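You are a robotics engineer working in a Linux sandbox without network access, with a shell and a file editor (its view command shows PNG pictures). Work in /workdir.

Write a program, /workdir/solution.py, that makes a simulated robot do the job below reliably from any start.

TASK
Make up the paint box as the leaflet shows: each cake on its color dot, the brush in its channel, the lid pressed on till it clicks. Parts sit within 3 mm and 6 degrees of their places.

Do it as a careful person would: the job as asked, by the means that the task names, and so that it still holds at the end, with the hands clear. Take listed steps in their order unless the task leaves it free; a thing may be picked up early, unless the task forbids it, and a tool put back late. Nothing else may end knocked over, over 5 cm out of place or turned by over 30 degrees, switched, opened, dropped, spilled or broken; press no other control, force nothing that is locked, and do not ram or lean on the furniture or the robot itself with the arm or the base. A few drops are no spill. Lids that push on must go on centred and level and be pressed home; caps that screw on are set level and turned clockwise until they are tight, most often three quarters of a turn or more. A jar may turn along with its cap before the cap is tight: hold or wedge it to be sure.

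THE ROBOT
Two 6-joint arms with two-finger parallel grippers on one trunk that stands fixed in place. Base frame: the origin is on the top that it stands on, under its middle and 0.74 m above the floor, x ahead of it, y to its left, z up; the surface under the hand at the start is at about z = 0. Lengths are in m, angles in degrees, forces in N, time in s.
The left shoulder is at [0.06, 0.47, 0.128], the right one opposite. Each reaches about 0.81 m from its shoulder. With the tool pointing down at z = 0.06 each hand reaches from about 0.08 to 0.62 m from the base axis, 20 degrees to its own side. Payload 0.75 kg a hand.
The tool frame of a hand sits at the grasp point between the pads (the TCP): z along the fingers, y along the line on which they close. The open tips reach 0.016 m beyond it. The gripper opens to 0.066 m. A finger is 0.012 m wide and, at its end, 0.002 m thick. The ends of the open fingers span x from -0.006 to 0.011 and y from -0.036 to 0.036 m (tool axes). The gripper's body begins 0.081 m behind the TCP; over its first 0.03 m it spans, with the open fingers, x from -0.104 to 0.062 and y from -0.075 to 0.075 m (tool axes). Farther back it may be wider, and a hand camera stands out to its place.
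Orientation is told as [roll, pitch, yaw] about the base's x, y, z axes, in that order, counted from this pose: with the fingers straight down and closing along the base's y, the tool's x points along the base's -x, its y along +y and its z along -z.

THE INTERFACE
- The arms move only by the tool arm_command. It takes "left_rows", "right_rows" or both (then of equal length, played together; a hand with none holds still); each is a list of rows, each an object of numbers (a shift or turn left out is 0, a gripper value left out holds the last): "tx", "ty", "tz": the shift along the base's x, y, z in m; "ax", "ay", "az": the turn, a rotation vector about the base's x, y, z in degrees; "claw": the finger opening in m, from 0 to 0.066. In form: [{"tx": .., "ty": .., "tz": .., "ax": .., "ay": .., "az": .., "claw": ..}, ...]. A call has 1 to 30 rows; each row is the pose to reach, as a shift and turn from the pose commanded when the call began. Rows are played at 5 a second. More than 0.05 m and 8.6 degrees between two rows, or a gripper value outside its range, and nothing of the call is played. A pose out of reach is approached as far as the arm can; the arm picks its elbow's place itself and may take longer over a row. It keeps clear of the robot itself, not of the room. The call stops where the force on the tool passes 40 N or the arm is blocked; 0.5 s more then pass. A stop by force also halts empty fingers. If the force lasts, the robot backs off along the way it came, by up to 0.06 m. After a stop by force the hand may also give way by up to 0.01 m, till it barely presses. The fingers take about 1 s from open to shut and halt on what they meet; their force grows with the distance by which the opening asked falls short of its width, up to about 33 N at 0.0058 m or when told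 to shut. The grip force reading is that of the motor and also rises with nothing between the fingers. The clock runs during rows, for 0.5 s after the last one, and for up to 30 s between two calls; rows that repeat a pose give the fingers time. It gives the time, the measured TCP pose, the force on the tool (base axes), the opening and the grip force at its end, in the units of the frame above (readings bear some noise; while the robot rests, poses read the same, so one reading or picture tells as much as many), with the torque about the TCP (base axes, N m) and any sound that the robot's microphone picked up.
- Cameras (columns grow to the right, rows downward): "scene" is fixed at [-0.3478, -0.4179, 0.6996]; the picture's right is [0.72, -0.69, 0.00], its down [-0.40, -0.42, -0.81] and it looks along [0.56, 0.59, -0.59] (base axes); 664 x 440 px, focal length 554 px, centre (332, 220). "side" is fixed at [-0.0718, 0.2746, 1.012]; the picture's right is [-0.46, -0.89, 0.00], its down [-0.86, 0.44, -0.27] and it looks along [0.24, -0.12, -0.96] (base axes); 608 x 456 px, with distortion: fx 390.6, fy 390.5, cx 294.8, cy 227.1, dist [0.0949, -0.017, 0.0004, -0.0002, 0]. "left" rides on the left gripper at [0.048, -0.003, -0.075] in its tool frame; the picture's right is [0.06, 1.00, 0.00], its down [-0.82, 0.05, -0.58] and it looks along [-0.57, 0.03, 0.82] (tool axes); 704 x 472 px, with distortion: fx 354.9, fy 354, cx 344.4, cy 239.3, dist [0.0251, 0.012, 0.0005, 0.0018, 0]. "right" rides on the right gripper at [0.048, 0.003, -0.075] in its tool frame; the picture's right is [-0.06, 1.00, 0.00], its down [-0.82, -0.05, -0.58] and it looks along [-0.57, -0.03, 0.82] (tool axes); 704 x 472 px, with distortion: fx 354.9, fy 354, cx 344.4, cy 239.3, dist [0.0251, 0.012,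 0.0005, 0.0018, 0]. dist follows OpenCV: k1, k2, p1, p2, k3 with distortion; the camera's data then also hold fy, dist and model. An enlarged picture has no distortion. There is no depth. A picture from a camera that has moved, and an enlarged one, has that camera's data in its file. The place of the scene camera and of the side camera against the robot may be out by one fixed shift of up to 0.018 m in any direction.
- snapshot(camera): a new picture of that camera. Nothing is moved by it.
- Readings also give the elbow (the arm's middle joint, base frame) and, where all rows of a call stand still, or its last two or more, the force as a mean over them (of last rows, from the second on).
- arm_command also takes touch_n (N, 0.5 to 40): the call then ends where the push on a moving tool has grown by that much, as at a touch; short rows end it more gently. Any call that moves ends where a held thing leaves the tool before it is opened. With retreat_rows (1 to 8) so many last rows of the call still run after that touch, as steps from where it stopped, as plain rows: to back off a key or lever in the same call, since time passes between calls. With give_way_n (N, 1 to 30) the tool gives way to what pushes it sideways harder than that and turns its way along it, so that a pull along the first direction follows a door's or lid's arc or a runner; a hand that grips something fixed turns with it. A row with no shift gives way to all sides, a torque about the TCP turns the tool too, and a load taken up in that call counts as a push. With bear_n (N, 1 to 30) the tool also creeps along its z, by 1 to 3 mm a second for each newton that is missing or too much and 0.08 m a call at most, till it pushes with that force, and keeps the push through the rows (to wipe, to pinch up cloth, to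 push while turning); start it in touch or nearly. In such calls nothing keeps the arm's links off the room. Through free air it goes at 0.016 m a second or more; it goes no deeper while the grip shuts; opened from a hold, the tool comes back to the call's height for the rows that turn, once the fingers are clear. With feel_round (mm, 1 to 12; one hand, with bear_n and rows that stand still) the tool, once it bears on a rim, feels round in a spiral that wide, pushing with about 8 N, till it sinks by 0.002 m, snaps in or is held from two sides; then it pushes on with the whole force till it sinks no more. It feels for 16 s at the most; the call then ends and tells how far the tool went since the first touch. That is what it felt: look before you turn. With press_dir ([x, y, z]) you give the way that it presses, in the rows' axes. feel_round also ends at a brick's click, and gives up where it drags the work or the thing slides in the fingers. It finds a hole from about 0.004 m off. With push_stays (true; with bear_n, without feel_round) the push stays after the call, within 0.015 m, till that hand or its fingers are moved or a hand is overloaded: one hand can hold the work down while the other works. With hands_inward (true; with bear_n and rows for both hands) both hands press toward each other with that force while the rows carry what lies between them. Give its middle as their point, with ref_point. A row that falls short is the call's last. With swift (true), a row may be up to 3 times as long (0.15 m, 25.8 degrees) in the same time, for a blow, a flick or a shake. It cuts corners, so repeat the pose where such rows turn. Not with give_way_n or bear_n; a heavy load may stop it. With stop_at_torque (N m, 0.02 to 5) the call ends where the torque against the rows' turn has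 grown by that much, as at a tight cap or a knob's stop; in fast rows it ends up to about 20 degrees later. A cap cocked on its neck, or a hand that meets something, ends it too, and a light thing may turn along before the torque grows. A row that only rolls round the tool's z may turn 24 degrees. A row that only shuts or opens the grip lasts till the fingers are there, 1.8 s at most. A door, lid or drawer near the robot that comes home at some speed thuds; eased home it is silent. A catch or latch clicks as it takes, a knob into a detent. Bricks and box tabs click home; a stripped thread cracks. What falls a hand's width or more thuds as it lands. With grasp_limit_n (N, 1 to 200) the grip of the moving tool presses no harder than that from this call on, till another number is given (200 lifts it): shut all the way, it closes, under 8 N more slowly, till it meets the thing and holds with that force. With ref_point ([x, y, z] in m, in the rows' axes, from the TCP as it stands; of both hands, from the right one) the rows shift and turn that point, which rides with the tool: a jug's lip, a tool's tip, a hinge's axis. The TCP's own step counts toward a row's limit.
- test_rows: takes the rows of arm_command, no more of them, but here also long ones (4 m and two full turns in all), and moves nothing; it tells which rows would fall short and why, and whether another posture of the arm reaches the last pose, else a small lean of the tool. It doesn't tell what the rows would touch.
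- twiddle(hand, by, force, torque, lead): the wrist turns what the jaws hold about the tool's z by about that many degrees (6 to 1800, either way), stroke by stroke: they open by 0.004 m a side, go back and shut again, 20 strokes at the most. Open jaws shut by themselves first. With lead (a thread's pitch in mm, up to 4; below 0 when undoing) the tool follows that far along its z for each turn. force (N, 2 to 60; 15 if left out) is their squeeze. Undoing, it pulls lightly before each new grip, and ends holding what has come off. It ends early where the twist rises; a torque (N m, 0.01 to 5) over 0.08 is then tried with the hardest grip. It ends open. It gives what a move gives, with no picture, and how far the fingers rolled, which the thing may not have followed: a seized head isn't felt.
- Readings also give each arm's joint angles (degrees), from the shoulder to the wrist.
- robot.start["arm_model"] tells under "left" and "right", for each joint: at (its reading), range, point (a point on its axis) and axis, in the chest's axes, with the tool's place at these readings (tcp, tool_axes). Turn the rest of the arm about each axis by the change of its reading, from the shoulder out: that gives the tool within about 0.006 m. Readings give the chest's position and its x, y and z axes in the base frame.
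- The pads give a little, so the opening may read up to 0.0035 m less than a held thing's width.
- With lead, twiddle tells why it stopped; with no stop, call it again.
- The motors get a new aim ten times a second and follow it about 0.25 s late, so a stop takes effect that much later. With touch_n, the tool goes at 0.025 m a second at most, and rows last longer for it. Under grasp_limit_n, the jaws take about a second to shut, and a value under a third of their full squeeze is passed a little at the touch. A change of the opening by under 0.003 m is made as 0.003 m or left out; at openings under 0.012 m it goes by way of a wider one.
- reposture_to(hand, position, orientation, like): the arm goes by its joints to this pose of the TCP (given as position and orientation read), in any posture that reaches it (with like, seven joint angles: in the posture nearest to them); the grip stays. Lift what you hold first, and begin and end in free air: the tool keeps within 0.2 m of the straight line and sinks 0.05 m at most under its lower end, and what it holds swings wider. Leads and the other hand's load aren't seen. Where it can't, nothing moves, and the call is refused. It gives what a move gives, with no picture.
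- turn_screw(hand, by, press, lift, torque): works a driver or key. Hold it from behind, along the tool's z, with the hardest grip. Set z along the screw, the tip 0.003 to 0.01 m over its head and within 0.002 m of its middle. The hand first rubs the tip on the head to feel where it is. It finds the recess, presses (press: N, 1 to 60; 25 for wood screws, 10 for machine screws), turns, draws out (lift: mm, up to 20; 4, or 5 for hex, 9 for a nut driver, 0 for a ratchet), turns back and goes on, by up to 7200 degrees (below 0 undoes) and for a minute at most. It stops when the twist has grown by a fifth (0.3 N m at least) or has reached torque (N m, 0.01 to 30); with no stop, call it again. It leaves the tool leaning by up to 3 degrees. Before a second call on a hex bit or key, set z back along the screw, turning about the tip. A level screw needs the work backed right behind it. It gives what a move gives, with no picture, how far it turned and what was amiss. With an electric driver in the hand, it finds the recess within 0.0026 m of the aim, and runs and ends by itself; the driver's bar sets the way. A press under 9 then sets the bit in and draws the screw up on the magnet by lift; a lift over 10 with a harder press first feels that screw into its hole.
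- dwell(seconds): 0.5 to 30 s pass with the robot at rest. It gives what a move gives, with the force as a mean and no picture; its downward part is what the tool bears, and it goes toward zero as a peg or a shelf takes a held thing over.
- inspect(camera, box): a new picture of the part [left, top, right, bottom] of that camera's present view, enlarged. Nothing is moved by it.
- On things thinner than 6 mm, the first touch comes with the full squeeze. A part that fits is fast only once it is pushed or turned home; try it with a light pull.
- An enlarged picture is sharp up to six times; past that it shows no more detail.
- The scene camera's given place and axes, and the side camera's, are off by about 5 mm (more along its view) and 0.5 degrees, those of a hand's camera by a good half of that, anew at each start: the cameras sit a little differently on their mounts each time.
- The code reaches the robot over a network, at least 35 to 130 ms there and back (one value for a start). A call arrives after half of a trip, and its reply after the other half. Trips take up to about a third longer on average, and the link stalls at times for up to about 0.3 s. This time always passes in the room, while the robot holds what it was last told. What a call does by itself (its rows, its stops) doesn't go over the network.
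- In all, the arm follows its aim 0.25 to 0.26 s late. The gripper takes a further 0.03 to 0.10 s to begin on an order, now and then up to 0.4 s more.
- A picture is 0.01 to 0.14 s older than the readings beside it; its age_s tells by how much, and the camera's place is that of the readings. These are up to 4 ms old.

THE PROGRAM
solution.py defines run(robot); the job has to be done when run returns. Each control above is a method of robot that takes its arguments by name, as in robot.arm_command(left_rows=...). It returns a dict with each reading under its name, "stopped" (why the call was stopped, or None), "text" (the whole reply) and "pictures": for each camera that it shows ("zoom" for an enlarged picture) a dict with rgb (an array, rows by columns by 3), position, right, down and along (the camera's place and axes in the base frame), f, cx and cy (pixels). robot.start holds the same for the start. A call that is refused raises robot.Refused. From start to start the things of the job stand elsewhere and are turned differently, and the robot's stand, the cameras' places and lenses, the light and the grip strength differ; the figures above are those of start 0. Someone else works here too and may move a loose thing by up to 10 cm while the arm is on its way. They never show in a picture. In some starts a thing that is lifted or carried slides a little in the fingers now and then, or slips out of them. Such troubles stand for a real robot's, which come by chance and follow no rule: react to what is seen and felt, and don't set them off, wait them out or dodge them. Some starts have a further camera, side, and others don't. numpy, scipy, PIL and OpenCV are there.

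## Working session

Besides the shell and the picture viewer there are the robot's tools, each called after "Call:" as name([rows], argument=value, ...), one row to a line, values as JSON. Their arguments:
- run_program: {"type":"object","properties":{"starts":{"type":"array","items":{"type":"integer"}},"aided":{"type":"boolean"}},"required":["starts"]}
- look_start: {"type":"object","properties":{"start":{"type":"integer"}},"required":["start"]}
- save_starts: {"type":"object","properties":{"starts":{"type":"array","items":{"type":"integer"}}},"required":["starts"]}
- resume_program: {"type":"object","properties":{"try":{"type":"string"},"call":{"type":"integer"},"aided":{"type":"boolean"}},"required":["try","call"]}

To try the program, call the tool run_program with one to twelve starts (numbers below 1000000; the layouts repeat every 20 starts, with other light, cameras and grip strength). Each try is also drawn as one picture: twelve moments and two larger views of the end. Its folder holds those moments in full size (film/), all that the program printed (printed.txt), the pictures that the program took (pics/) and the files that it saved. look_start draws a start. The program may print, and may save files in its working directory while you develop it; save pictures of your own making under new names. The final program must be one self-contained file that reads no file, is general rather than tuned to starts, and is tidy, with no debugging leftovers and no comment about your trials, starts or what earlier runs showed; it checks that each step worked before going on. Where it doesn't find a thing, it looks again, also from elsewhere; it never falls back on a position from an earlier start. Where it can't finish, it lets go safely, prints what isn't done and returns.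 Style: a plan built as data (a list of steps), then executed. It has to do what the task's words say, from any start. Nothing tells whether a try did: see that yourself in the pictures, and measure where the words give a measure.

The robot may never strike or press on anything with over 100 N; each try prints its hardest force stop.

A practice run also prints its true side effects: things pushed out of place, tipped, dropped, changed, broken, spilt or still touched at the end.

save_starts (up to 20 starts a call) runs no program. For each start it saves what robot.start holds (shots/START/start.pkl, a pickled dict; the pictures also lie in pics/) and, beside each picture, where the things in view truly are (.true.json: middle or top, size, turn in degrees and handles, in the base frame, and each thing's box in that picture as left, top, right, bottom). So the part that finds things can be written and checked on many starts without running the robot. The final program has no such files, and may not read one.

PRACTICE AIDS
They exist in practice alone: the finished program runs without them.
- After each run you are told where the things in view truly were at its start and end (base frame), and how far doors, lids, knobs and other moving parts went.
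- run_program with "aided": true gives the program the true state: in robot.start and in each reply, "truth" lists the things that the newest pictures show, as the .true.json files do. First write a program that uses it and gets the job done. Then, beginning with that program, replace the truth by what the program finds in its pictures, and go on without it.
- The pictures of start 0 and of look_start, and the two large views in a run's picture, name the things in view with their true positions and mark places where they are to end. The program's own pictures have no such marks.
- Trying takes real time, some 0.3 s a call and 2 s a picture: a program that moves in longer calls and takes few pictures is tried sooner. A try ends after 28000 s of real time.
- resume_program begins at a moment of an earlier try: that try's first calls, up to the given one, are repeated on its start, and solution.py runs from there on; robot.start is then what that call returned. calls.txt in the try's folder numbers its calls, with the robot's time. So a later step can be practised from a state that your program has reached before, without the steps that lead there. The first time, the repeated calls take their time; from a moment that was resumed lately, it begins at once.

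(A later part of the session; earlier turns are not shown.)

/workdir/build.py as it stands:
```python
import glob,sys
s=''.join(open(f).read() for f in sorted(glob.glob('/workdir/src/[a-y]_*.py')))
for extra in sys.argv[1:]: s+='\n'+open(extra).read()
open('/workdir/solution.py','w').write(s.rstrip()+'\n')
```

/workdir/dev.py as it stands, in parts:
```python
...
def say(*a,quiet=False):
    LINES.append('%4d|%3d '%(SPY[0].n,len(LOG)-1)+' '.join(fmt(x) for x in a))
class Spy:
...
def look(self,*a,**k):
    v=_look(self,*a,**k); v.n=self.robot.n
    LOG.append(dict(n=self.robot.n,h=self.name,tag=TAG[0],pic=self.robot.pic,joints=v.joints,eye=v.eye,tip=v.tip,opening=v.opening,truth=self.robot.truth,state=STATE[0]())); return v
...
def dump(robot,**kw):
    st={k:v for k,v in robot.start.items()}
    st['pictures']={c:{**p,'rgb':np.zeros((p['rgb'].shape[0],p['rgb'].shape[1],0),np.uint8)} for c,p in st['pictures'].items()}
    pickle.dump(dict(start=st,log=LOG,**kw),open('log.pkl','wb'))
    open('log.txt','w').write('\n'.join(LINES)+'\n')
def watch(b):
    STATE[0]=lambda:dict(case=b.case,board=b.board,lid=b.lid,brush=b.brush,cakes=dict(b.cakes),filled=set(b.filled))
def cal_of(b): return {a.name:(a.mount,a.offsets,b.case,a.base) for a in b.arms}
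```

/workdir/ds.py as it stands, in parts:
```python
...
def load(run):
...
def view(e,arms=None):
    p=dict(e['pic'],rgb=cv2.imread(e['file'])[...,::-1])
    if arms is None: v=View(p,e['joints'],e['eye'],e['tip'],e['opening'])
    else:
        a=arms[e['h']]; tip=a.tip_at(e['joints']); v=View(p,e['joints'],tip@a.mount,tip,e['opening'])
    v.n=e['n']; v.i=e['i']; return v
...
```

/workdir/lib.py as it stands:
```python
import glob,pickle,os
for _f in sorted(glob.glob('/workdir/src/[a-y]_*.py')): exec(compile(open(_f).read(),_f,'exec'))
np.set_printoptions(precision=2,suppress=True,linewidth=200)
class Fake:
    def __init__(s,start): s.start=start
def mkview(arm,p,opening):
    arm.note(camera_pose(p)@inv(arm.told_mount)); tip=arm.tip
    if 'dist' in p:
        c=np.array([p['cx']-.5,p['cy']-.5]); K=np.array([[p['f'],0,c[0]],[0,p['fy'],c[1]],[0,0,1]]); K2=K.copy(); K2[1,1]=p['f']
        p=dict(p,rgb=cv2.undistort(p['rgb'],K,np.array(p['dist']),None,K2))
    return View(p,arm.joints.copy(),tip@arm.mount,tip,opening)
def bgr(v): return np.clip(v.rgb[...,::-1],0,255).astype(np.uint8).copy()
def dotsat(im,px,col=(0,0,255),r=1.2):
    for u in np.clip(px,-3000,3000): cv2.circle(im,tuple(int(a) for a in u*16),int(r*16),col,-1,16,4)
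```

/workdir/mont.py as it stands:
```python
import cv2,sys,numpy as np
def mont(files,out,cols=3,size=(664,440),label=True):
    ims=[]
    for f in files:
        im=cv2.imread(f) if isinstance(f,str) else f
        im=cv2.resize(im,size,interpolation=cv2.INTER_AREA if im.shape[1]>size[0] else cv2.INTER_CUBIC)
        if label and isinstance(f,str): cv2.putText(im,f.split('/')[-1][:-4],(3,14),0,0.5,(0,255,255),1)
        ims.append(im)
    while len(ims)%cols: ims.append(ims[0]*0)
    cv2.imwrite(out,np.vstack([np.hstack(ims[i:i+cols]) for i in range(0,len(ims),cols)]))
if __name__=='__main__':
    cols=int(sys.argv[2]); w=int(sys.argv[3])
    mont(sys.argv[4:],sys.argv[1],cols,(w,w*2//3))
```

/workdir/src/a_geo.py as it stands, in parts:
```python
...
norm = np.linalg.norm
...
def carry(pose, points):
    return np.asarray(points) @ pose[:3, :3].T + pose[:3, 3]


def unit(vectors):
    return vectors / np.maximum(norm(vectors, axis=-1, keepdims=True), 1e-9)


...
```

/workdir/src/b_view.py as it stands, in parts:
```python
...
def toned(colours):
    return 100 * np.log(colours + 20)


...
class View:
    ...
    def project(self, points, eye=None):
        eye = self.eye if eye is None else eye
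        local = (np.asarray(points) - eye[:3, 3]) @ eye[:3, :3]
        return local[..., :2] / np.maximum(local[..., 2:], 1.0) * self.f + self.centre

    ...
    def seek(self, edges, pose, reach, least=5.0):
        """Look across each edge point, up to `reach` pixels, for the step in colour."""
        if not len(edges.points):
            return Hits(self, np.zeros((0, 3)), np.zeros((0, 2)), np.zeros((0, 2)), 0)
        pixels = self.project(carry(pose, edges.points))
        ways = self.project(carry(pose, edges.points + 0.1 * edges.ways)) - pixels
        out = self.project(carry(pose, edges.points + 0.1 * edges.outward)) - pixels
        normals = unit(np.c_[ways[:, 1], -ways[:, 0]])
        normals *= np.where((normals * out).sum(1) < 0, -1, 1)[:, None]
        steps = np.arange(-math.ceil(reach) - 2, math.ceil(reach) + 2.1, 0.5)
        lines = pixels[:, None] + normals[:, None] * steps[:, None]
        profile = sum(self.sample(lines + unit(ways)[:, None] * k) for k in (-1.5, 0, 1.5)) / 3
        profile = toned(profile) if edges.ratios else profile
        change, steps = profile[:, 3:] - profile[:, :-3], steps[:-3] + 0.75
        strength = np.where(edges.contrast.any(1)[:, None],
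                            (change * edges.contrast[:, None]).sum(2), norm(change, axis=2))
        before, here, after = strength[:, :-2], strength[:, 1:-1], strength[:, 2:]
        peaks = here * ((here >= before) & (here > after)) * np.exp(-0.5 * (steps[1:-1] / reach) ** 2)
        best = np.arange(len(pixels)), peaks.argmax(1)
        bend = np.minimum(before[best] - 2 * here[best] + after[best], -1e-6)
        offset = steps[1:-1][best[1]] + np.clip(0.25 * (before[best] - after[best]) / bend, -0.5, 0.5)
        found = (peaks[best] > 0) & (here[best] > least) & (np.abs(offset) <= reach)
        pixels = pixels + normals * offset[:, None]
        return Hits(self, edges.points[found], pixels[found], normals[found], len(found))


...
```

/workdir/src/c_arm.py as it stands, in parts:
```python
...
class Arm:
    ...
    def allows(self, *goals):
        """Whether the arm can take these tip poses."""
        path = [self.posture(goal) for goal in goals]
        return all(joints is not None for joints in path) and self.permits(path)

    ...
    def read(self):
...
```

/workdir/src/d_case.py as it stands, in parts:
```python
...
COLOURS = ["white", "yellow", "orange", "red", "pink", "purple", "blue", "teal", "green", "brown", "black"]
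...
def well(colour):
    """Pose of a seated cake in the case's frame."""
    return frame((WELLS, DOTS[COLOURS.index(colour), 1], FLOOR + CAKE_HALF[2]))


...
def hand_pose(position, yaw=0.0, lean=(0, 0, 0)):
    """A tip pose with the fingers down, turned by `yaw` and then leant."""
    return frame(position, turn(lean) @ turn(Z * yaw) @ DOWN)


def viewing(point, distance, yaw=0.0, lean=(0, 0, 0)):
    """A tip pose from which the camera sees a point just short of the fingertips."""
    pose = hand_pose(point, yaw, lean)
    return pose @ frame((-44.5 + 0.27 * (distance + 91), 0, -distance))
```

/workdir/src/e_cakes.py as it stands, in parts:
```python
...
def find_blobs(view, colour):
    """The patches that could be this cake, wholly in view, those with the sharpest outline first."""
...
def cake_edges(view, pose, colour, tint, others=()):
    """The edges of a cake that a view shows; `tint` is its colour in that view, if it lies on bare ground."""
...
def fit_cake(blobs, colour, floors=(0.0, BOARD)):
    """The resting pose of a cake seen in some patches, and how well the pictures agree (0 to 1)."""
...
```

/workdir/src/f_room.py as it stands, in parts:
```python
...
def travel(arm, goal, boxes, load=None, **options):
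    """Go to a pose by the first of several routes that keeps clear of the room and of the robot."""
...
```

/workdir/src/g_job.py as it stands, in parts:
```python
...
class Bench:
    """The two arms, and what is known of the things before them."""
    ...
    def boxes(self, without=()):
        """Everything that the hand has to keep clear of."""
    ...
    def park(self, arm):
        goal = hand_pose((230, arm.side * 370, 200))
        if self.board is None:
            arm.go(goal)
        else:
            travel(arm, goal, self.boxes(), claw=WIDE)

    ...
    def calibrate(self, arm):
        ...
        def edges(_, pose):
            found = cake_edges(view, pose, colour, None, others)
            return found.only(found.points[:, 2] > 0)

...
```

```bash
cd /workdir && grep -v -E "in reach|inch|  see |  grip |held" runs/016_start22/log.txt | cut -c1-150 | sed 's/ -0.0[0-9] -0.0[0-9]//' | head -190
```

```text
  17|  7 left calibrated 0.97 0.34
  47| 19 right calibrated 0.99 0.27
  59| 23 found ['black', 'blue', 'brown', 'green', 'orange', 'pink', 'purple', 'red', 'teal', 'white', 'yellow']
  59| 23 white left [268.54 348.67 5.60]
  72| 25   grasp off [0.56 -1.13 1.05 -0.95 -1.68 -0.13] lean 0.16 axis 0
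  79| 27   case [0.09 -0.12 0.04 0.06] 0.86
  79| 27   hover [-1.00 1.00] [2.00 4.68 15.32]
  84| 27   near [2.95 2.35 5.91]
  85| 27   dipped [2.99 3.08 -3.64] [0.60 1.50 3.80]
  86| 27   slid [0.59 -0.41 -5.17] [0.70 0.00 1.30]
  87| 27   slid [0.33 -0.80 -5.17] [-0.50 0.50 2.30]
  88| 27   slid [-0.89 -2.37 -5.24] [0.30 0.90 1.00]
  91| 28   case [-0.76 -0.24 -0.01 0.00] 0.83
  91| 28   SEATED? white [-0.37 0.39 0.14 0.04] 1.00
  91| 28 yellow right [216.33 -241.97 6.50]
 104| 30   grasp off [0.33 0.43 -0.74 1.52 -1.02 -0.25] lean 0.04 axis 0
 108| 31   set down [314.74 -29.69 15.50] lean 1.35 tilt 0.00
 117| 32 yellow left [314.17 -29.63 15.33]
 132| 34   grasp off [1.68 0.60 -1.31 -1.13 0.53 0.22] lean 0.03 axis 0
 139| 36   case [0.16 0.18 0.22 0.16] 0.78
 139| 36   hover [-1.00 1.00] [-0.32 4.49 14.51]
 145| 36   near [2.22 2.80 7.04]
 146| 36   dipped [2.25 1.20 -5.35] [0.10 0.00 0.00]
 147| 36   slid [1.18 -0.15 -6.36] [1.60 -2.90 3.50]
 148| 36   slid [0.87 -0.42 -6.22] [1.80 -2.80 1.60]
 149| 36   slid [-0.09 -1.45 -6.24] [1.70 -2.50 3.00]
 152| 37   case [-1.19 0.48 -0.01 -0.03] 0.88
 152| 37   SEATED? yellow [-0.31 -0.10 0.10 0.12] 1.00
 152| 37 orange left [316.20 187.25 15.70]
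 164| 39   grasp off [1.05 -0.51 0.86 -1.23 -1.22 -0.12] lean 0.01 axis 0
 171| 41   case [0.18 -0.14 -0.11 0.20] 0.78
 171| 41   hover [1.00 1.00] [3.63 3.65 14.43]
 173| 41   near [3.07 3.14 4.50]
 174| 41   dipped [2.72 3.16 -4.17] [-2.00 2.10 -0.20]
 175| 41   slid [0.63 -0.26 -5.64] [-1.00 -1.30 2.30]
 176| 41   slid [-0.02 -0.22 -5.65] [-2.40 -0.50 1.60]
 179| 42   case [0.60 0.58 -0.07 0.01 -0.02 -0.14] 0.83
 179| 42   SEATED? orange [0.21 0.11 0.06 -0.25] 0.92
 179| 42 red right [274.19 -309.87 14.00]
 193| 44   grasp off [0.99 0.80 0.50 1.36 -1.31 -0.17] lean 0.14 axis 0
 200| 46   case [0.08 -0.13 -0.32 -0.01 0.01 0.13] 0.96
 200| 46   hover [1.00 -1.00] [2.00 2.29 14.07]
 202| 46   near [2.12 3.00 6.39]
 203| 46   dipped [3.31 1.67 -5.63] [-0.60 -1.00 -0.50]
 204| 46   slid [2.37 1.12 -5.98] [2.50 6.60 5.50]
 205| 46   slid [0.86 -0.80 -6.47] [-1.60 -1.40 0.90]
 206| 46   slid [-0.05 -1.39 -6.55] [1.40 5.40 3.10]
 209| 47   case [0.26 -2.52 -0.24 0.00 0.01 -0.30] 0.89
 209| 47   SEATED? red [0.04 -0.41 0.08 0.01 -0.00 -0.13] 1.00
 209| 47 black left [348.40 286.71 6.00]
 224| 49   grasp off [0.94 -0.58 -1.09 -0.74 -0.84 0.10] lean 4.88 axis 0
 228| 50   set down [314.76 30.31 15.50] lean 3.74 tilt 0.00
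 239| 51 black right [316.19 30.14 16.44]
 253| 53   grasp off [0.04 0.11 1.27 0.73 -0.36 0.19] lean 0.02 axis 0
 260| 55   case [0.44 0.17 0.19 0.03 0.01 -0.14] 0.84
 260| 55   hover [-1.00 -1.00] [0.32 0.75 14.61]
 262| 55   near [1.88 2.84 5.62]
 263| 55   dipped [2.54 3.11 -4.89] [1.90 1.90 1.10]
 264| 55   slid [0.55 0.19 -5.41] [1.70 1.00 2.70]
 265| 55   slid [0.23 0.01 -5.39] [2.20 1.50 2.50]
 266| 55   slid [-1.38 -1.29 -5.12] [1.70 0.90 1.90]
 269| 56   case [-1.73 -2.30 -0.06 0.02 0.01 -0.61] 0.99
 269| 56   SEATED? black [0.49 -0.01 0.00 -0.15] 1.00
 269| 56 brown left [355.44 154.18 13.91]
 282| 58   grasp off [-1.10 0.89 0.04 -0.32 -0.49 -0.64] lean 0.01 axis 0
 286| 59   set down [314.76 30.31 15.50] lean 0.91 tilt 0.00
 297| 60 brown right [314.48 30.69 16.45]
 312| 62   grasp off [1.51 2.25 4.72 0.84 -0.18 0.03] lean 0.02 axis 0
 318| 63   set down [258.65 -269.67 16.26] lean 5.22 tilt 5.00
 326| 64 brown right [257.34 -270.08 16.54]
 337| 66   grasp off [0.43 1.30 -0.83 1.42 -0.91 0.02] lean 0.02 axis 0
 344| 68   case [0.07 -0.11 0.04 -0.01 0.02 0.06] 0.92
 344| 68   hover [1.00 -1.00] [3.26 2.85 16.51]
 348| 68   near [2.92 1.72 3.88]
 349| 68   dipped [2.32 2.78 -6.19] [0.50 0.10 -1.00]
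 350| 68   slid [1.07 2.41 -6.28] [-0.20 3.30 3.10]
 351| 68   slid [0.61 2.07 -6.22] [-0.90 2.80 1.50]
 352| 68   slid [-0.06 1.62 -6.40] [-1.60 1.90 0.90]
 355| 69   case [0.26 -1.49 0.00 0.10] 1.00
 355| 69   SEATED? brown [0.06 -0.10 0.11 0.01 -0.00 -0.54] 1.00
 355| 69 green right [344.22 -281.21 7.53]
 367| 72 TROUBLE the green cake wasn't at its place any more
 369| 72 green right [340.87 -207.09 6.56]
 380| 74   grasp off [0.55 0.65 0.38 1.01 -0.81 -0.07] lean 0.07 axis 0
 388| 76   case [-0.04 0.21 0.09 0.01 0.01 0.05] 0.94
 388| 76   hover [1.00 -1.00] [4.87 0.89 14.85]
 391| 76   near [2.17 2.36 3.41]
 392| 76   dipped [2.31 3.43 -4.62] [-0.80 -1.70 -1.30]
 393| 76   slid [-0.59 -0.08 -6.55] [-1.40 1.00 -0.10]
 396| 77   case [-0.24 -2.56 -0.17 0.01 0.01 -0.10] 0.99
 396| 77   SEATED? green [0.59 -0.35 0.04 0.01 0.00 -0.17] 0.96
 396| 77 teal left [417.18 258.75 11.88]
 420| 79   grasp off [0.04 -0.70 0.61 -0.58 -0.33 0.00] lean 10.97 axis 1
 424| 80    [test_rows] left hand would fall short: row 1, 2, 3 (row 1: joint 6 at its end (1 is at the shoulder); short by 0.05 m and 61.0 degrees; a
 425| 80   set down [330.84 250.30 17.93] lean 20.45 tilt 10.00
 433| 81 teal left [329.95 250.58 18.38]
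 444| 83   grasp off [-1.11 -0.43 -0.73 -0.75 -0.79 -0.32] lean 0.13 axis 0
 448| 84   set down [314.76 30.31 15.50] lean 1.12 tilt 0.00
 457| 85 teal right [314.98 31.24 15.40]
 471| 87   grasp off [1.31 0.66 4.66 0.84 -0.62 -0.20] lean 0.06 axis 0
 476| 88   set down [278.64 -289.68 16.26] lean 4.08 tilt 5.00
 484| 89 teal right [279.35 -289.88 16.38]
 495| 91   grasp off [1.29 0.05 0.88 1.14 -1.61 0.21] lean 0.16 axis 0
 502| 93   case [0.15 -0.23 0.18 -0.02 0.01 -0.04] 0.94
 502| 93   hover [1.00 -1.00] [3.69 2.99 12.55]
 506| 93   near [3.91 1.12 3.10]
 507| 93   dipped [2.54 2.87 -4.77] [-0.90 -0.20 -0.30]
 508| 93   slid [-1.06 1.27 -5.60] [-0.60 0.80 -0.20]
 509| 93   slid [-1.18 -0.66 -7.24] [1.50 3.20 1.40]
 512| 94   case [-0.27 -3.04 -0.08 0.00 0.01 -0.01] 0.98
 512| 94   SEATED? teal [0.32 -0.21 0.02 0.01 0.00 0.13] 1.00
 512| 94 blue right [172.63 -294.51 10.40]
 517| 95    [test_rows] right hand would fall short: row 1, 2 (row 1: the arm would meet the robot's body; short by 0.011 m and 6.0 degrees; no clear 
 518| 95    [test_rows] right hand would fall short: row 1, 2, 3 (row 1: joint 6 at its end (1 is at the shoulder); short by 0.023 m and 55.0 degrees;
 528| 96   grasp off [1.17 0.05 0.81 2.01 -0.21 -0.04] lean 19.83 axis 0
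 535| 98   case [0.26 -0.47 0.03 -0.01 0.01 0.04] 0.94
 535| 98   hover [1.00 -1.00] [3.44 3.58 14.16]
 537| 98   near [2.44 2.59 7.14]
 538| 98   dipped [2.73 2.69 -5.09] [1.50 1.20 1.50]
 539| 98   slid [2.50 1.81 -5.28] [1.00 4.40 6.20]
 540| 98   slid [0.72 1.29 -5.89] [0.10 3.30 1.00]
 541| 98   slid [0.14 -0.36 -6.08] [-0.70 3.50 2.00]
 544| 99   case [0.22 -2.23 0.00 -0.13] 0.93
 544| 99   SEATED? blue [0.24 -0.35 0.10 0.00 -0.00 0.04] 1.00
 544| 99 purple left [201.32 177.45 7.54]
 558|101   grasp off [0.59 0.56 -0.28 -0.95 -0.74 -0.19] lean 0.11 axis 0
 565|103   case [-0.53 -0.89 0.36 0.17] 0.80
 565|103   hover [-1.00 1.00] [2.38 5.24 13.68]
 567|103   near [2.55 2.96 4.73]
 568|103   dipped [3.02 2.73 -3.54] [-1.70 5.50 -2.00]
 569|103   slid [0.13 0.51 -4.80] [-1.00 4.50 -0.60]
 570|103   slid [-0.15 0.19 -4.44] [-0.60 5.10 -0.90]
 571|103   slid [-1.12 -1.03 -3.62] [-2.60 5.80 -1.60]
 572|103 TROUBLE the left hand can't reach [276. -46.  57.]
 574|103 purple right [275.28 -43.32 18.43]
 595|106   grasp off [0.68 -1.19 0.13 0.66 -0.32 0.31] lean 0.05 axis 0
 602|108   case [-2.41 0.27 -0.00 0.12] 0.95
 602|108   hover [1.00 -1.00] [2.45 0.65 16.51]
 606|108   near [3.14 2.26 5.32]
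 607|108   dipped [2.62 3.37 -4.32] [0.50 0.60 3.00]
 608|108   slid [1.91 2.26 -4.47] [1.60 4.50 6.20]
 609|108   slid [0.19 1.31 -5.37] [-2.30 1.00 1.50]
 610|108   slid [-0.10 0.67 -5.34] [-2.20 -0.80 0.50]
 613|109   case [0.04 -1.64 -0.11 -0.00 0.00 -0.02] 0.96
 613|109   SEATED? purple [0.43 -0.00 0.02 0.01 0.00 -0.48] 0.94
 613|109 pink right [388.03 -299.02 16.56]
 627|111   grasp off [0.18 -1.28 -0.36 0.01 -0.78 -0.11] lean 4.80 axis 0
 634|113   case [0.16 0.21 0.10 0.04 0.01 -0.04] 0.95
 634|113   hover [1.00 -1.00] [3.53 2.67 14.72]
 636|113   near [3.11 2.97 5.16]
 637|113   dipped [3.40 2.62 -4.57] [0.00 -2.70 0.90]
 638|113   slid [2.92 2.65 -4.56] [-0.10 2.30 5.70]
 639|113   slid [2.23 1.97 -4.15] [0.10 2.00 6.00]
 640|113   slid [1.93 1.38 -3.53] [-0.80 2.20 1.70]
 643|114   case [0.01 -0.00 -0.14 -0.01 0.01 0.01] 0.98
 643|114   SEATED? pink [-0.53 0.07 -0.02 0.00 0.00 -0.16] 0.67
```

```bash
cd /workdir && cat > t.py <<'EOF'
exec(open('ds.py').read())
d,arms=load('runs/016_start22')
ims=[]
for i,c in ((113,None),(114,'pink'),(109,'purple'),(28,'white')):
    e=d['log'][i]; v=view(e); im=bgr(v); st=d['log'][min(i+1,114)]['state']; case=st['case']
    if c:
        E=cake_edges(v,case@well(c),c,None); dotsat(im,v.project(carry(case@well(c),E.points[E.points[:,2]>0])),(0,255,255))
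    ims.append(cv2.resize(im,(704,472)))
cv2.imwrite('v/a.png',np.vstack([np.hstack(ims[:2]),np.hstack(ims[2:])]))
EOF
python3 t.py
```

```text
(no output)
```

View /workdir/v/a.png

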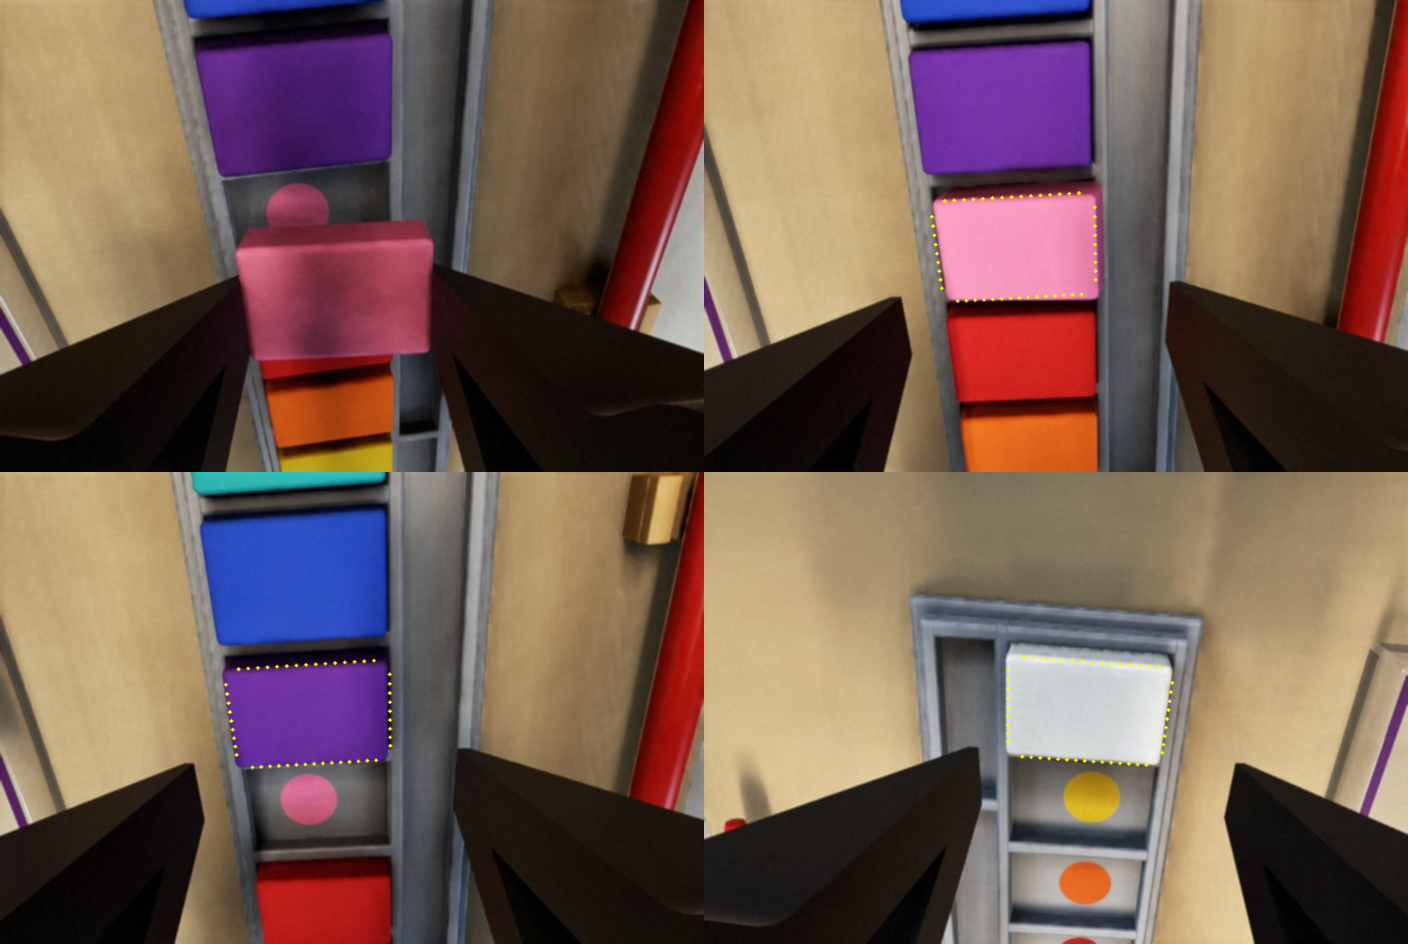

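```bash
cd /workdir && grep -v "in reach" runs/016_start22/log.txt | awk -F'|' '$1>=302 && $1<=314 || $1>=462 && $1<=472' | cut -c1-150; grep -h "grip \[" runs/016_start22/log.txt | cut -c1-90 | head -12
```

```text
 303| 61   see brown [314.26 30.69 14.02] tilt 0.01 score 0.76
 307| 62   see brown [314.33 30.75 14.02] tilt 0.02 score 0.76
 308| 62       inch [0.31 -0.66 -12.25 -0.05 0.14 0.13] [0.00 1.26 0.00 -0.15 -0.45 -0.11]
 309| 62       inch [0.30 -0.66 -7.00 0.14 0.04 0.17] [0.00 0.72 0.00 -0.15 -0.23 -0.15]
 310| 62       inch [1.20 1.23 -1.05 0.77 -0.29 -0.29] [0.00 0.00 0.00 -0.14 -0.43 0.32]
 311| 62       inch [0.02 1.71 1.00 0.84 0.03 0.08] [0.00 0.00 0.00 0.20 -0.41 -0.11]
 312| 62   grasp off [1.51 2.25 4.72 0.84 -0.18 0.03] lean 0.02 axis 0
 313| 62   held 30.00
 463| 86   see teal [315.26 31.06 13.13] tilt 0.27 score 0.96
 467| 87   see teal [315.17 31.13 13.66] tilt 0.33 score 0.97
 468| 87       inch [-0.69 1.26 -10.99 0.03 -0.29 0.24] [0.00 1.13 0.00 0.32 -0.74 -0.29]
 469| 87       inch [-0.45 -1.17 -9.40 -0.46 -0.20 -0.08] [0.00 0.96 0.00 0.00 -0.13 0.08]
 470| 87       inch [0.96 -0.24 -2.69 0.34 -0.51 -0.14] [0.00 0.27 0.00 -0.26 -0.20 0.18]
 471| 87   grasp off [1.31 0.66 4.66 0.84 -0.62 -0.20] lean 0.06 axis 0
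 472| 87   held 30.00
  75| 26   grip [-0.99 0.05 -1.33] [0.04 0.05 0.25 -0.00 -0.01 0.00] 0.45
  79| 27   grip [-0.80 0.04 -1.61] [0.18 -0.02 -0.28 -0.00 -0.03 0.00] 0.96
 107| 31   grip [-0.42 0.19 1.20] [-0.01 0.19 0.97 -0.03 -0.04 0.05] 0.99
 112| 32   grip [-0.44 0.13 1.67] [-0.02 -0.06 0.47 -0.01 -0.06 0.02] 1.00
 135| 35   grip [-1.68 -0.03 2.52] [-0.02 -0.03 1.66 0.02 -0.05 -0.02] 0.86
 139| 36   grip [-1.96 -0.02 2.91] [-0.28 0.01 0.40 0.01 -0.01 -0.03] 0.85
 167| 40   grip [-0.98 0.02 -0.82] [-0.02 0.02 0.55 0.03 -0.05 -0.04] 0.99
 171| 41   grip [-1.18 0.02 -0.53] [-0.20 0.00 0.29 0.02 -0.01 -0.03] 1.00
 196| 45   grip [-1.44 0.03 -0.78] [-0.22 0.03 0.26 -0.02 -0.04 0.03] 1.00
 200| 46   grip [-1.44 0.04 -0.77] [-0.00 0.01 0.00 -0.01 -0.01 0.02] 0.90
 227| 50   grip [-0.24 0.13 2.59] [0.66 0.13 1.60 -0.03 0.01 0.06] 0.92
 232| 51   grip [-0.25 0.16 2.68] [-0.01 0.03 0.09 -0.02 -0.05 0.03] 0.88
```

```bash
cd /workdir && python3 - <<'EOF'
s=open('src/b_view.py').read()
a=s.index('        profile = toned(profile) if edges.ratios else profile'); b=s.index('        pixels = pixels + normals * offset[:, None]')
s=s[:a]+'''        plain, steps = profile[:, 3:] - profile[:, :-3], steps[:-3] + 0.75
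        change = toned(profile[:, 3:]) - toned(profile[:, :-3]) if edges.ratios else plain
        strength = np.where(edges.contrast.any(1)[:, None],
                            (change * edges.contrast[:, None]).sum(2), norm(change, axis=2))
        before, here, after = strength[:, :-2], strength[:, 1:-1], strength[:, 2:]
        peaks = here * ((here >= before) & (here > after)) * np.exp(-0.5 * (steps[1:-1] / reach) ** 2)
        rows, best = np.arange(len(pixels)), peaks.argmax(1) + 1
        found = (peaks.max(1) > 0) & (strength[rows, best] > least)
        if edges.ratios:                                # ratios draw an edge toward its dark side
            strength = (plain * unit(plain[rows, best])[:, None]).sum(2)
            for _ in range(4):
                best = np.clip(best + np.argmax([strength[rows, best + k] for k in (-1, 0, 1)], 0) - 1, 1, len(steps) - 2)
        before, here, after = (strength[rows, best + k] for k in (-1, 0, 1))
        offset = steps[best] + np.clip(0.25 * (before - after) / np.minimum(before - 2 * here + after, -1e-6), -0.5, 0.5)
        found &= np.abs(offset) <= reach
'''+s[b:]
open('/tmp/b_new.py','w').write(s)
EOF
cat > t.py <<'EOF'
exec(open('ds.py').read())
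import sys,re
if len(sys.argv)>1: exec(open(sys.argv[1]).read())
d,arms=load('runs/016_start22'); out=[]
for l in open('runs/016_start22/log.txt'):
    m=re.match(r'\s*\d+\|\s*(\d+)\s+see (\w+) \[(.*?)\] tilt (\S+)',l)
    if m and float(m[4])<1:
        i,c=int(m[1]),m[2]; p=np.array(m[3].split(),float); v=view(d['log'][i])
        bl=[b for b in find_blobs(v,c) if norm((b.place-p)[:2])<30]
        if bl:
            pose,s=fit_cake(bl[:1],c); z=pose[2,3]; out.append((c,z-(6.5 if z<11 else 15.5),s))
for c in COLOURS: print(c,np.array([o[1] for o in out if o[0]==c]),np.array([o[2] for o in out if o[0]==c]))
print(np.mean([o[1] for o in out]),np.std([o[1] for o in out]),np.mean([o[2] for o in out]))
EOF
python3 t.py; python3 t.py /tmp/b_new.py
```

```text
white [0.09 0.23] [0.96 1.02]
yellow [0.33 0.16 2.45 1.22] [1.02 1.02 1.   0.98]
orange [0.47 0.5 ] [1.04 1.04]
red [-1.49 -1.01] [1.04 1.04]
pink [-0.74 -0.88] [1.04 1.03]
purple [-2.1  -1.55  3.24  2.58] [1.05 1.04 0.72 0.74]
blue [] []
teal [-0.3  -0.53 -2.37 -1.69 -1.25 -1.33] [1.04 1.04 0.96 0.97 1.04 1.04]
green [-1.56 -1.27 -1.38] [1.05 1.04 1.04]
brown [ 0.1   0.13 -1.48 -1.56 -0.83 -1.01] [1.04 1.03 0.76 0.76 0.93 0.78]
black [-0.23  0.29 -2.2  -1.41] [0.85 0.74 1.03 1.02]
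-0.46789968938862014 1.3144683712799121 0.9701740675458189
white [-0.27 -0.08] [0.97 1.03]
yellow [-0.23 -0.54  1.14  0.59] [1.02 1.01 1.03 0.98]
orange [-0.09  0.51] [1.05 1.04]
red [-1.03 -0.75] [1.04 1.04]
pink [-1.62 -1.63] [1.04 1.02]
purple [-1.55 -0.89  3.02  2.93] [1.05 1.03 0.64 0.74]
blue [] []
teal [-0.36  0.26 -1.36 -0.87 -0.86 -0.45] [1.04 1.03 0.94 0.99 1.04 1.03]
green [-1.22 -0.99 -0.68] [1.04 1.04 1.03]
brown [ 0.42  0.97 -1.49 -1.11 -0.12 -0.13] [1.04 1.04 0.75 0.75 0.93 0.76]
black [ 0.36  1.55 -1.55 -0.86] [0.82 0.76 1.01 1.02]
-0.25622174922014784 1.130706806000062 0.9654631880215585
```

```bash
cd /workdir && cp /tmp/b_new.py src/b_view.py && cat > x5.py <<'EOF'
def run(robot):
    robot=Spy(robot); b=Bench(robot); watch(b)
    try:
        arm=b.arms[0 if robot.start['truth'] is None or [t for t in robot.start['truth'] if t['name']=='paint brush'][0]['centre'][1]>0 else 1]
        b.calibrate(arm); cy=b.case[1,3]; s=arm.side
        for name,p,z in (('brush',np.array([202,cy,22]),22),('lid',np.array([363,cy,26]),26)):
            for k,pose in enumerate([viewing(p,130,0,Y*-10*(name=='lid')),viewing(p+Y*s*70,70,0),hand_pose(p+Z*45,-90*s,X*-s*10),hand_pose(p+Z*20,-90*s)]):
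                TAG[0]=f'{name}{k}'
                if not arm.allows(pose): say('no',TAG[0]); continue
                travel(arm,pose,b.boxes(),hold=2); arm.look()
                if k==0:
                    for y in (-90,90): arm.look(p+Y*y*(1 if name=='brush' else 1.2),45)
        b.park(arm)
    except Exception: say(traceback.format_exc()); print(traceback.format_exc()[-600:])
    finally: dump(robot,cal=cal_of(b))
EOF
python3 build.py dev.py x5.py; cat mont.py
```

```text
import cv2,sys,numpy as np
def mont(files,out,cols=3,size=(664,440),label=True):
    ims=[]
    for f in files:
        im=cv2.imread(f) if isinstance(f,str) else f
        im=cv2.resize(im,size,interpolation=cv2.INTER_AREA if im.shape[1]>size[0] else cv2.INTER_CUBIC)
        if label and isinstance(f,str): cv2.putText(im,f.split('/')[-1][:-4],(3,14),0,0.5,(0,255,255),1)
        ims.append(im)
    while len(ims)%cols: ims.append(ims[0]*0)
    cv2.imwrite(out,np.vstack([np.hstack(ims[i:i+cols]) for i in range(0,len(ims),cols)]))
if __name__=='__main__':
    cols=int(sys.argv[2]); w=int(sys.argv[3])
    mont(sys.argv[4:],sys.argv[1],cols,(w,w*2//3))
```

Call:
run_program(starts=[22,20,26,27], aided=true)

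```text
start 22: the program ran to its end; ended at 59 s after 55 calls; force stops 0; side effects: none; picture: runs/017_start22/film.png
truly, at the start (base frame, m): paint cake middle [0.268, 0.348, 0.007], turned 148.0 degrees; paint cake middle [0.216, -0.242, 0.016], turned 11.0 degrees; paint cake middle [0.316, 0.187, 0.016], turned -174.0 degrees; paint cake middle [0.274, -0.31, 0.016], turned -149.0 degrees; paint cake middle [0.388, -0.3, 0.016], turned 145.0 degrees; paint cake middle [0.201, 0.178, 0.016], turned -48.0 degrees; paint cake middle [0.172, -0.295, 0.01], turned 21.0 degrees; paint cake middle [0.417, 0.258, 0.012], turned -92.0 degrees; paint cake middle [0.343, -0.282, 0.016], turned 155.0 degrees; paint cake middle [0.355, 0.155, 0.016], turned 175.0 degrees; paint cake middle [0.347, 0.287, 0.007], turned 120.0 degrees; paint brush middle [0.202, -0.03, 0.022], turned -90.0 degrees; paint case lid middle [0.363, -0.03, 0.018], turned -90.0 degrees; paint kit board middle [0.297, -0.03, 0.011], turned -90.0 degrees; paint case middle [0.272, -0.03, 0.013], turned -90.0 degrees; paint box leaflet middle [0.567, -0.111, 0.133], turned -103.0 degrees
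truly, at the end (base frame, m): paint cake middle [0.268, 0.348, 0.007], turned 148.0 degrees; paint cake middle [0.216, -0.242, 0.016], turned 11.0 degrees; paint cake middle [0.316, 0.187, 0.016], turned -174.0 degrees; paint cake middle [0.274, -0.31, 0.016], turned -149.0 degrees; paint cake middle [0.388, -0.3, 0.016], turned 145.0 degrees; paint cake middle [0.201, 0.178, 0.016], turned -48.0 degrees; paint cake middle [0.172, -0.295, 0.01], turned 21.0 degrees; paint cake middle [0.417, 0.258, 0.012], turned -92.0 degrees; paint cake middle [0.343, -0.282, 0.016], turned 155.0 degrees; paint cake middle [0.355, 0.155, 0.016], turned 175.0 degrees; paint cake middle [0.347, 0.287, 0.007], turned 120.0 degrees; paint brush middle [0.202, -0.03, 0.022], turned -90.0 degrees; paint case lid middle [0.363, -0.03, 0.018], turned -90.0 degrees; day cup middle [0.28, -0.403, 0.015], turned -90.0 degrees; day cup middle [0.21, -0.424, 0.015], turned -90.0 degrees; timer battery middle [0.36, -0.417, 0.029], turned -90.0 degrees

start 20: the program ran to its end; ended at 59 s after 55 calls; force stops 0; side effects: none; picture: runs/017_start20/film.png
truly, at the start (base frame, m): paint cake middle [0.091, 0.337, 0.007], turned -145.0 degrees; paint cake middle [0.27, -0.166, 0.016], turned 0.0 degrees; paint cake middle [0.278, 0.285, 0.016], turned 56.0 degrees; paint cake middle [0.405, -0.245, 0.011], turned -31.0 degrees; paint cake middle [0.401, -0.189, 0.016], turned 3.0 degrees; paint cake middle [0.2, 0.255, 0.016], turned -142.0 degrees; paint cake middle [0.281, -0.243, 0.011], turned -53.0 degrees; paint cake middle [0.362, 0.26, 0.016], turned -86.0 degrees; paint cake middle [0.242, -0.116, 0.016], turned 61.0 degrees; paint cake middle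 [0.384, 0.383, 0.007], turned -98.0 degrees; paint cake middle [0.397, 0.306, 0.016], turned 51.0 degrees; paint brush middle [0.202, 0.07, 0.022], turned -90.0 degrees; paint case lid middle [0.363, 0.07, 0.018], turned -90.0 degrees; paint case middle [0.272, 0.07, 0.013], turned -90.0 degrees; paint kit board middle [0.297, 0.07, 0.011], turned -90.0 degrees; timer battery middle [0.36, -0.317, 0.029], turned -90.0 degrees
truly, at the end (base frame, m): paint cake middle [0.091, 0.337, 0.007], turned -145.0 degrees; paint cake middle [0.27, -0.166, 0.016], turned 0.0 degrees; paint cake middle [0.278, 0.285, 0.016], turned 56.0 degrees; paint cake middle [0.405, -0.245, 0.011], turned -31.0 degrees; paint cake middle [0.401, -0.189, 0.016], turned 3.0 degrees; paint cake middle [0.2, 0.255, 0.016], turned -142.0 degrees; paint cake middle [0.281, -0.243, 0.011], turned -53.0 degrees; paint cake middle [0.362, 0.26, 0.016], turned -86.0 degrees; paint cake middle [0.242, -0.116, 0.016], turned 61.0 degrees; paint cake middle [0.384, 0.383, 0.007], turned -98.0 degrees; paint cake middle [0.397, 0.306, 0.016], turned 51.0 degrees; paint brush middle [0.202, 0.07, 0.022], turned -90.0 degrees; paint case lid middle [0.363, 0.07, 0.018], turned -90.0 degrees; day cup middle [0.21, -0.397, 0.015], turned -90.0 degrees; day cup middle [0.21, -0.324, 0.015], turned -90.0 degrees; day cup middle [0.28, -0.375, 0.015], turned -90.0 degrees

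start 26: the program ran to its end; ended at 60 s after 55 calls; force stops 0; side effects: none; picture: runs/017_start26/film.png
truly, at the start (base frame, m): paint cake middle [0.188, 0.23, 0.016], turned 169.0 degrees; paint cake middle [0.418, -0.282, 0.012], turned 124.0 degrees; paint cake middle [0.359, 0.183, 0.016], turned -100.0 degrees; paint cake middle [0.353, -0.346, 0.011], turned 127.0 degrees; paint cake middle [0.257, -0.257, 0.016], turned 7.0 degrees; paint cake middle [0.191, 0.16, 0.016], turned 92.0 degrees; paint cake middle [0.265, -0.338, 0.012], turned 126.0 degrees; paint cake middle [0.406, 0.211, 0.016], turned -176.0 degrees; paint cake middle [0.182, -0.301, 0.014], turned 31.0 degrees; paint cake middle [0.294, 0.263, 0.016], turned -151.0 degrees; paint cake middle [0.373, 0.274, 0.014], turned 140.0 degrees; paint brush middle [0.202, -0.03, 0.022], turned -90.0 degrees; paint case lid middle [0.364, -0.011, 0.018], turned -96.0 degrees; paint box leaflet middle [0.565, 0.085, 0.133], turned -84.0 degrees; paint case middle [0.272, -0.03, 0.013], turned -90.0 degrees; paint kit board middle [0.297, -0.03, 0.011], turned -90.0 degrees
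truly, at the end (base frame, m): paint cake middle [0.188, 0.23, 0.016], turned 169.0 degrees; paint cake middle [0.418, -0.282, 0.012], turned 124.0 degrees; paint cake middle [0.359, 0.183, 0.016], turned -100.0 degrees; paint cake middle [0.353, -0.346, 0.011], turned 127.0 degrees; paint cake middle [0.257, -0.257, 0.016], turned 7.0 degrees; paint cake middle [0.191, 0.16, 0.016], turned 92.0 degrees; paint cake middle [0.265, -0.338, 0.012], turned 126.0 degrees; paint cake middle [0.406, 0.211, 0.016], turned -176.0 degrees; paint cake middle [0.182, -0.301, 0.014], turned 31.0 degrees; paint cake middle [0.294, 0.263, 0.016], turned -151.0 degrees; paint cake middle [0.373, 0.274, 0.014], turned 140.0 degrees; paint brush middle [0.202, -0.03, 0.022], turned -90.0 degrees; paint case lid middle [0.364, -0.011, 0.018], turned -96.0 degrees; day cup middle [0.21, -0.424, 0.015], turned -90.0 degrees; day cup middle [0.28, -0.403, 0.015], turned -90.0 degrees; timer battery middle [0.36, -0.417, 0.029], turned -90.0 degrees

start 27: the program ran to its end; ended at 61 s after 55 calls; force stops 0; side effects: none; picture: runs/017_start27/film.png
truly, at the start (base frame, m): paint cake middle [0.198, 0.314, 0.016], turned 153.0 degrees; paint cake middle [0.362, -0.17, 0.016], turned -89.0 degrees; paint cake middle [0.381, 0.252, 0.016], turned 59.0 degrees; paint cake middle [0.214, -0.138, 0.016], turned 16.0 degrees; paint cake middle [0.246, -0.236, 0.016], turned -119.0 degrees; paint cake middle [0.292, 0.27, 0.016], turned -87.0 degrees; paint cake middle [0.276, -0.289, 0.012], turned -18.0 degrees; paint cake middle [0.286, 0.337, 0.01], turned 179.0 degrees; paint cake middle [0.188, -0.294, 0.011], turned 118.0 degrees; paint cake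 middle [0.3, 0.208, 0.016], turned 121.0 degrees; paint cake middle [0.211, 0.172, 0.016], turned 74.0 degrees; paint brush middle [0.202, 0.02, 0.022], turned -90.0 degrees; paint case lid middle [0.363, 0.02, 0.018], turned -90.0 degrees; paint case middle [0.272, 0.02, 0.013], turned -90.0 degrees; paint kit board middle [0.297, 0.02, 0.011], turned -90.0 degrees; paint box leaflet middle [0.547, 0.022, 0.133], turned -96.0 degrees
truly, at the end (base frame, m): paint cake middle [0.198, 0.314, 0.016], turned 153.0 degrees; paint cake middle [0.362, -0.17, 0.016], turned -89.0 degrees; paint cake middle [0.381, 0.252, 0.016], turned 59.0 degrees; paint cake middle [0.214, -0.138, 0.016], turned 16.0 degrees; paint cake middle [0.246, -0.236, 0.016], turned -119.0 degrees; paint cake middle [0.292, 0.27, 0.016], turned -87.0 degrees; paint cake middle [0.276, -0.289, 0.012], turned -18.0 degrees; paint cake middle [0.286, 0.337, 0.01], turned 179.0 degrees; paint cake middle [0.188, -0.294, 0.011], turned 118.0 degrees; paint cake middle [0.3, 0.208, 0.016], turned 121.0 degrees; paint cake middle [0.211, 0.172, 0.016], turned 74.0 degrees; paint brush middle [0.202, 0.02, 0.022], turned -90.0 degrees; paint case lid middle [0.363, 0.02, 0.018], turned -90.0 degrees; day cup middle [0.21, -0.374, 0.015], turned -90.0 degrees; day cup middle [0.28, -0.353, 0.015], turned -90.0 degrees; day cup middle [0.28, -0.425, 0.015], turned -90.0 degrees
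```

```bash
cd /workdir && python3 mont.py v/a.png 3 600 $(ls runs/017_start22/pics/*_zoom.png | tail -12)
```

```text
(no output)
```

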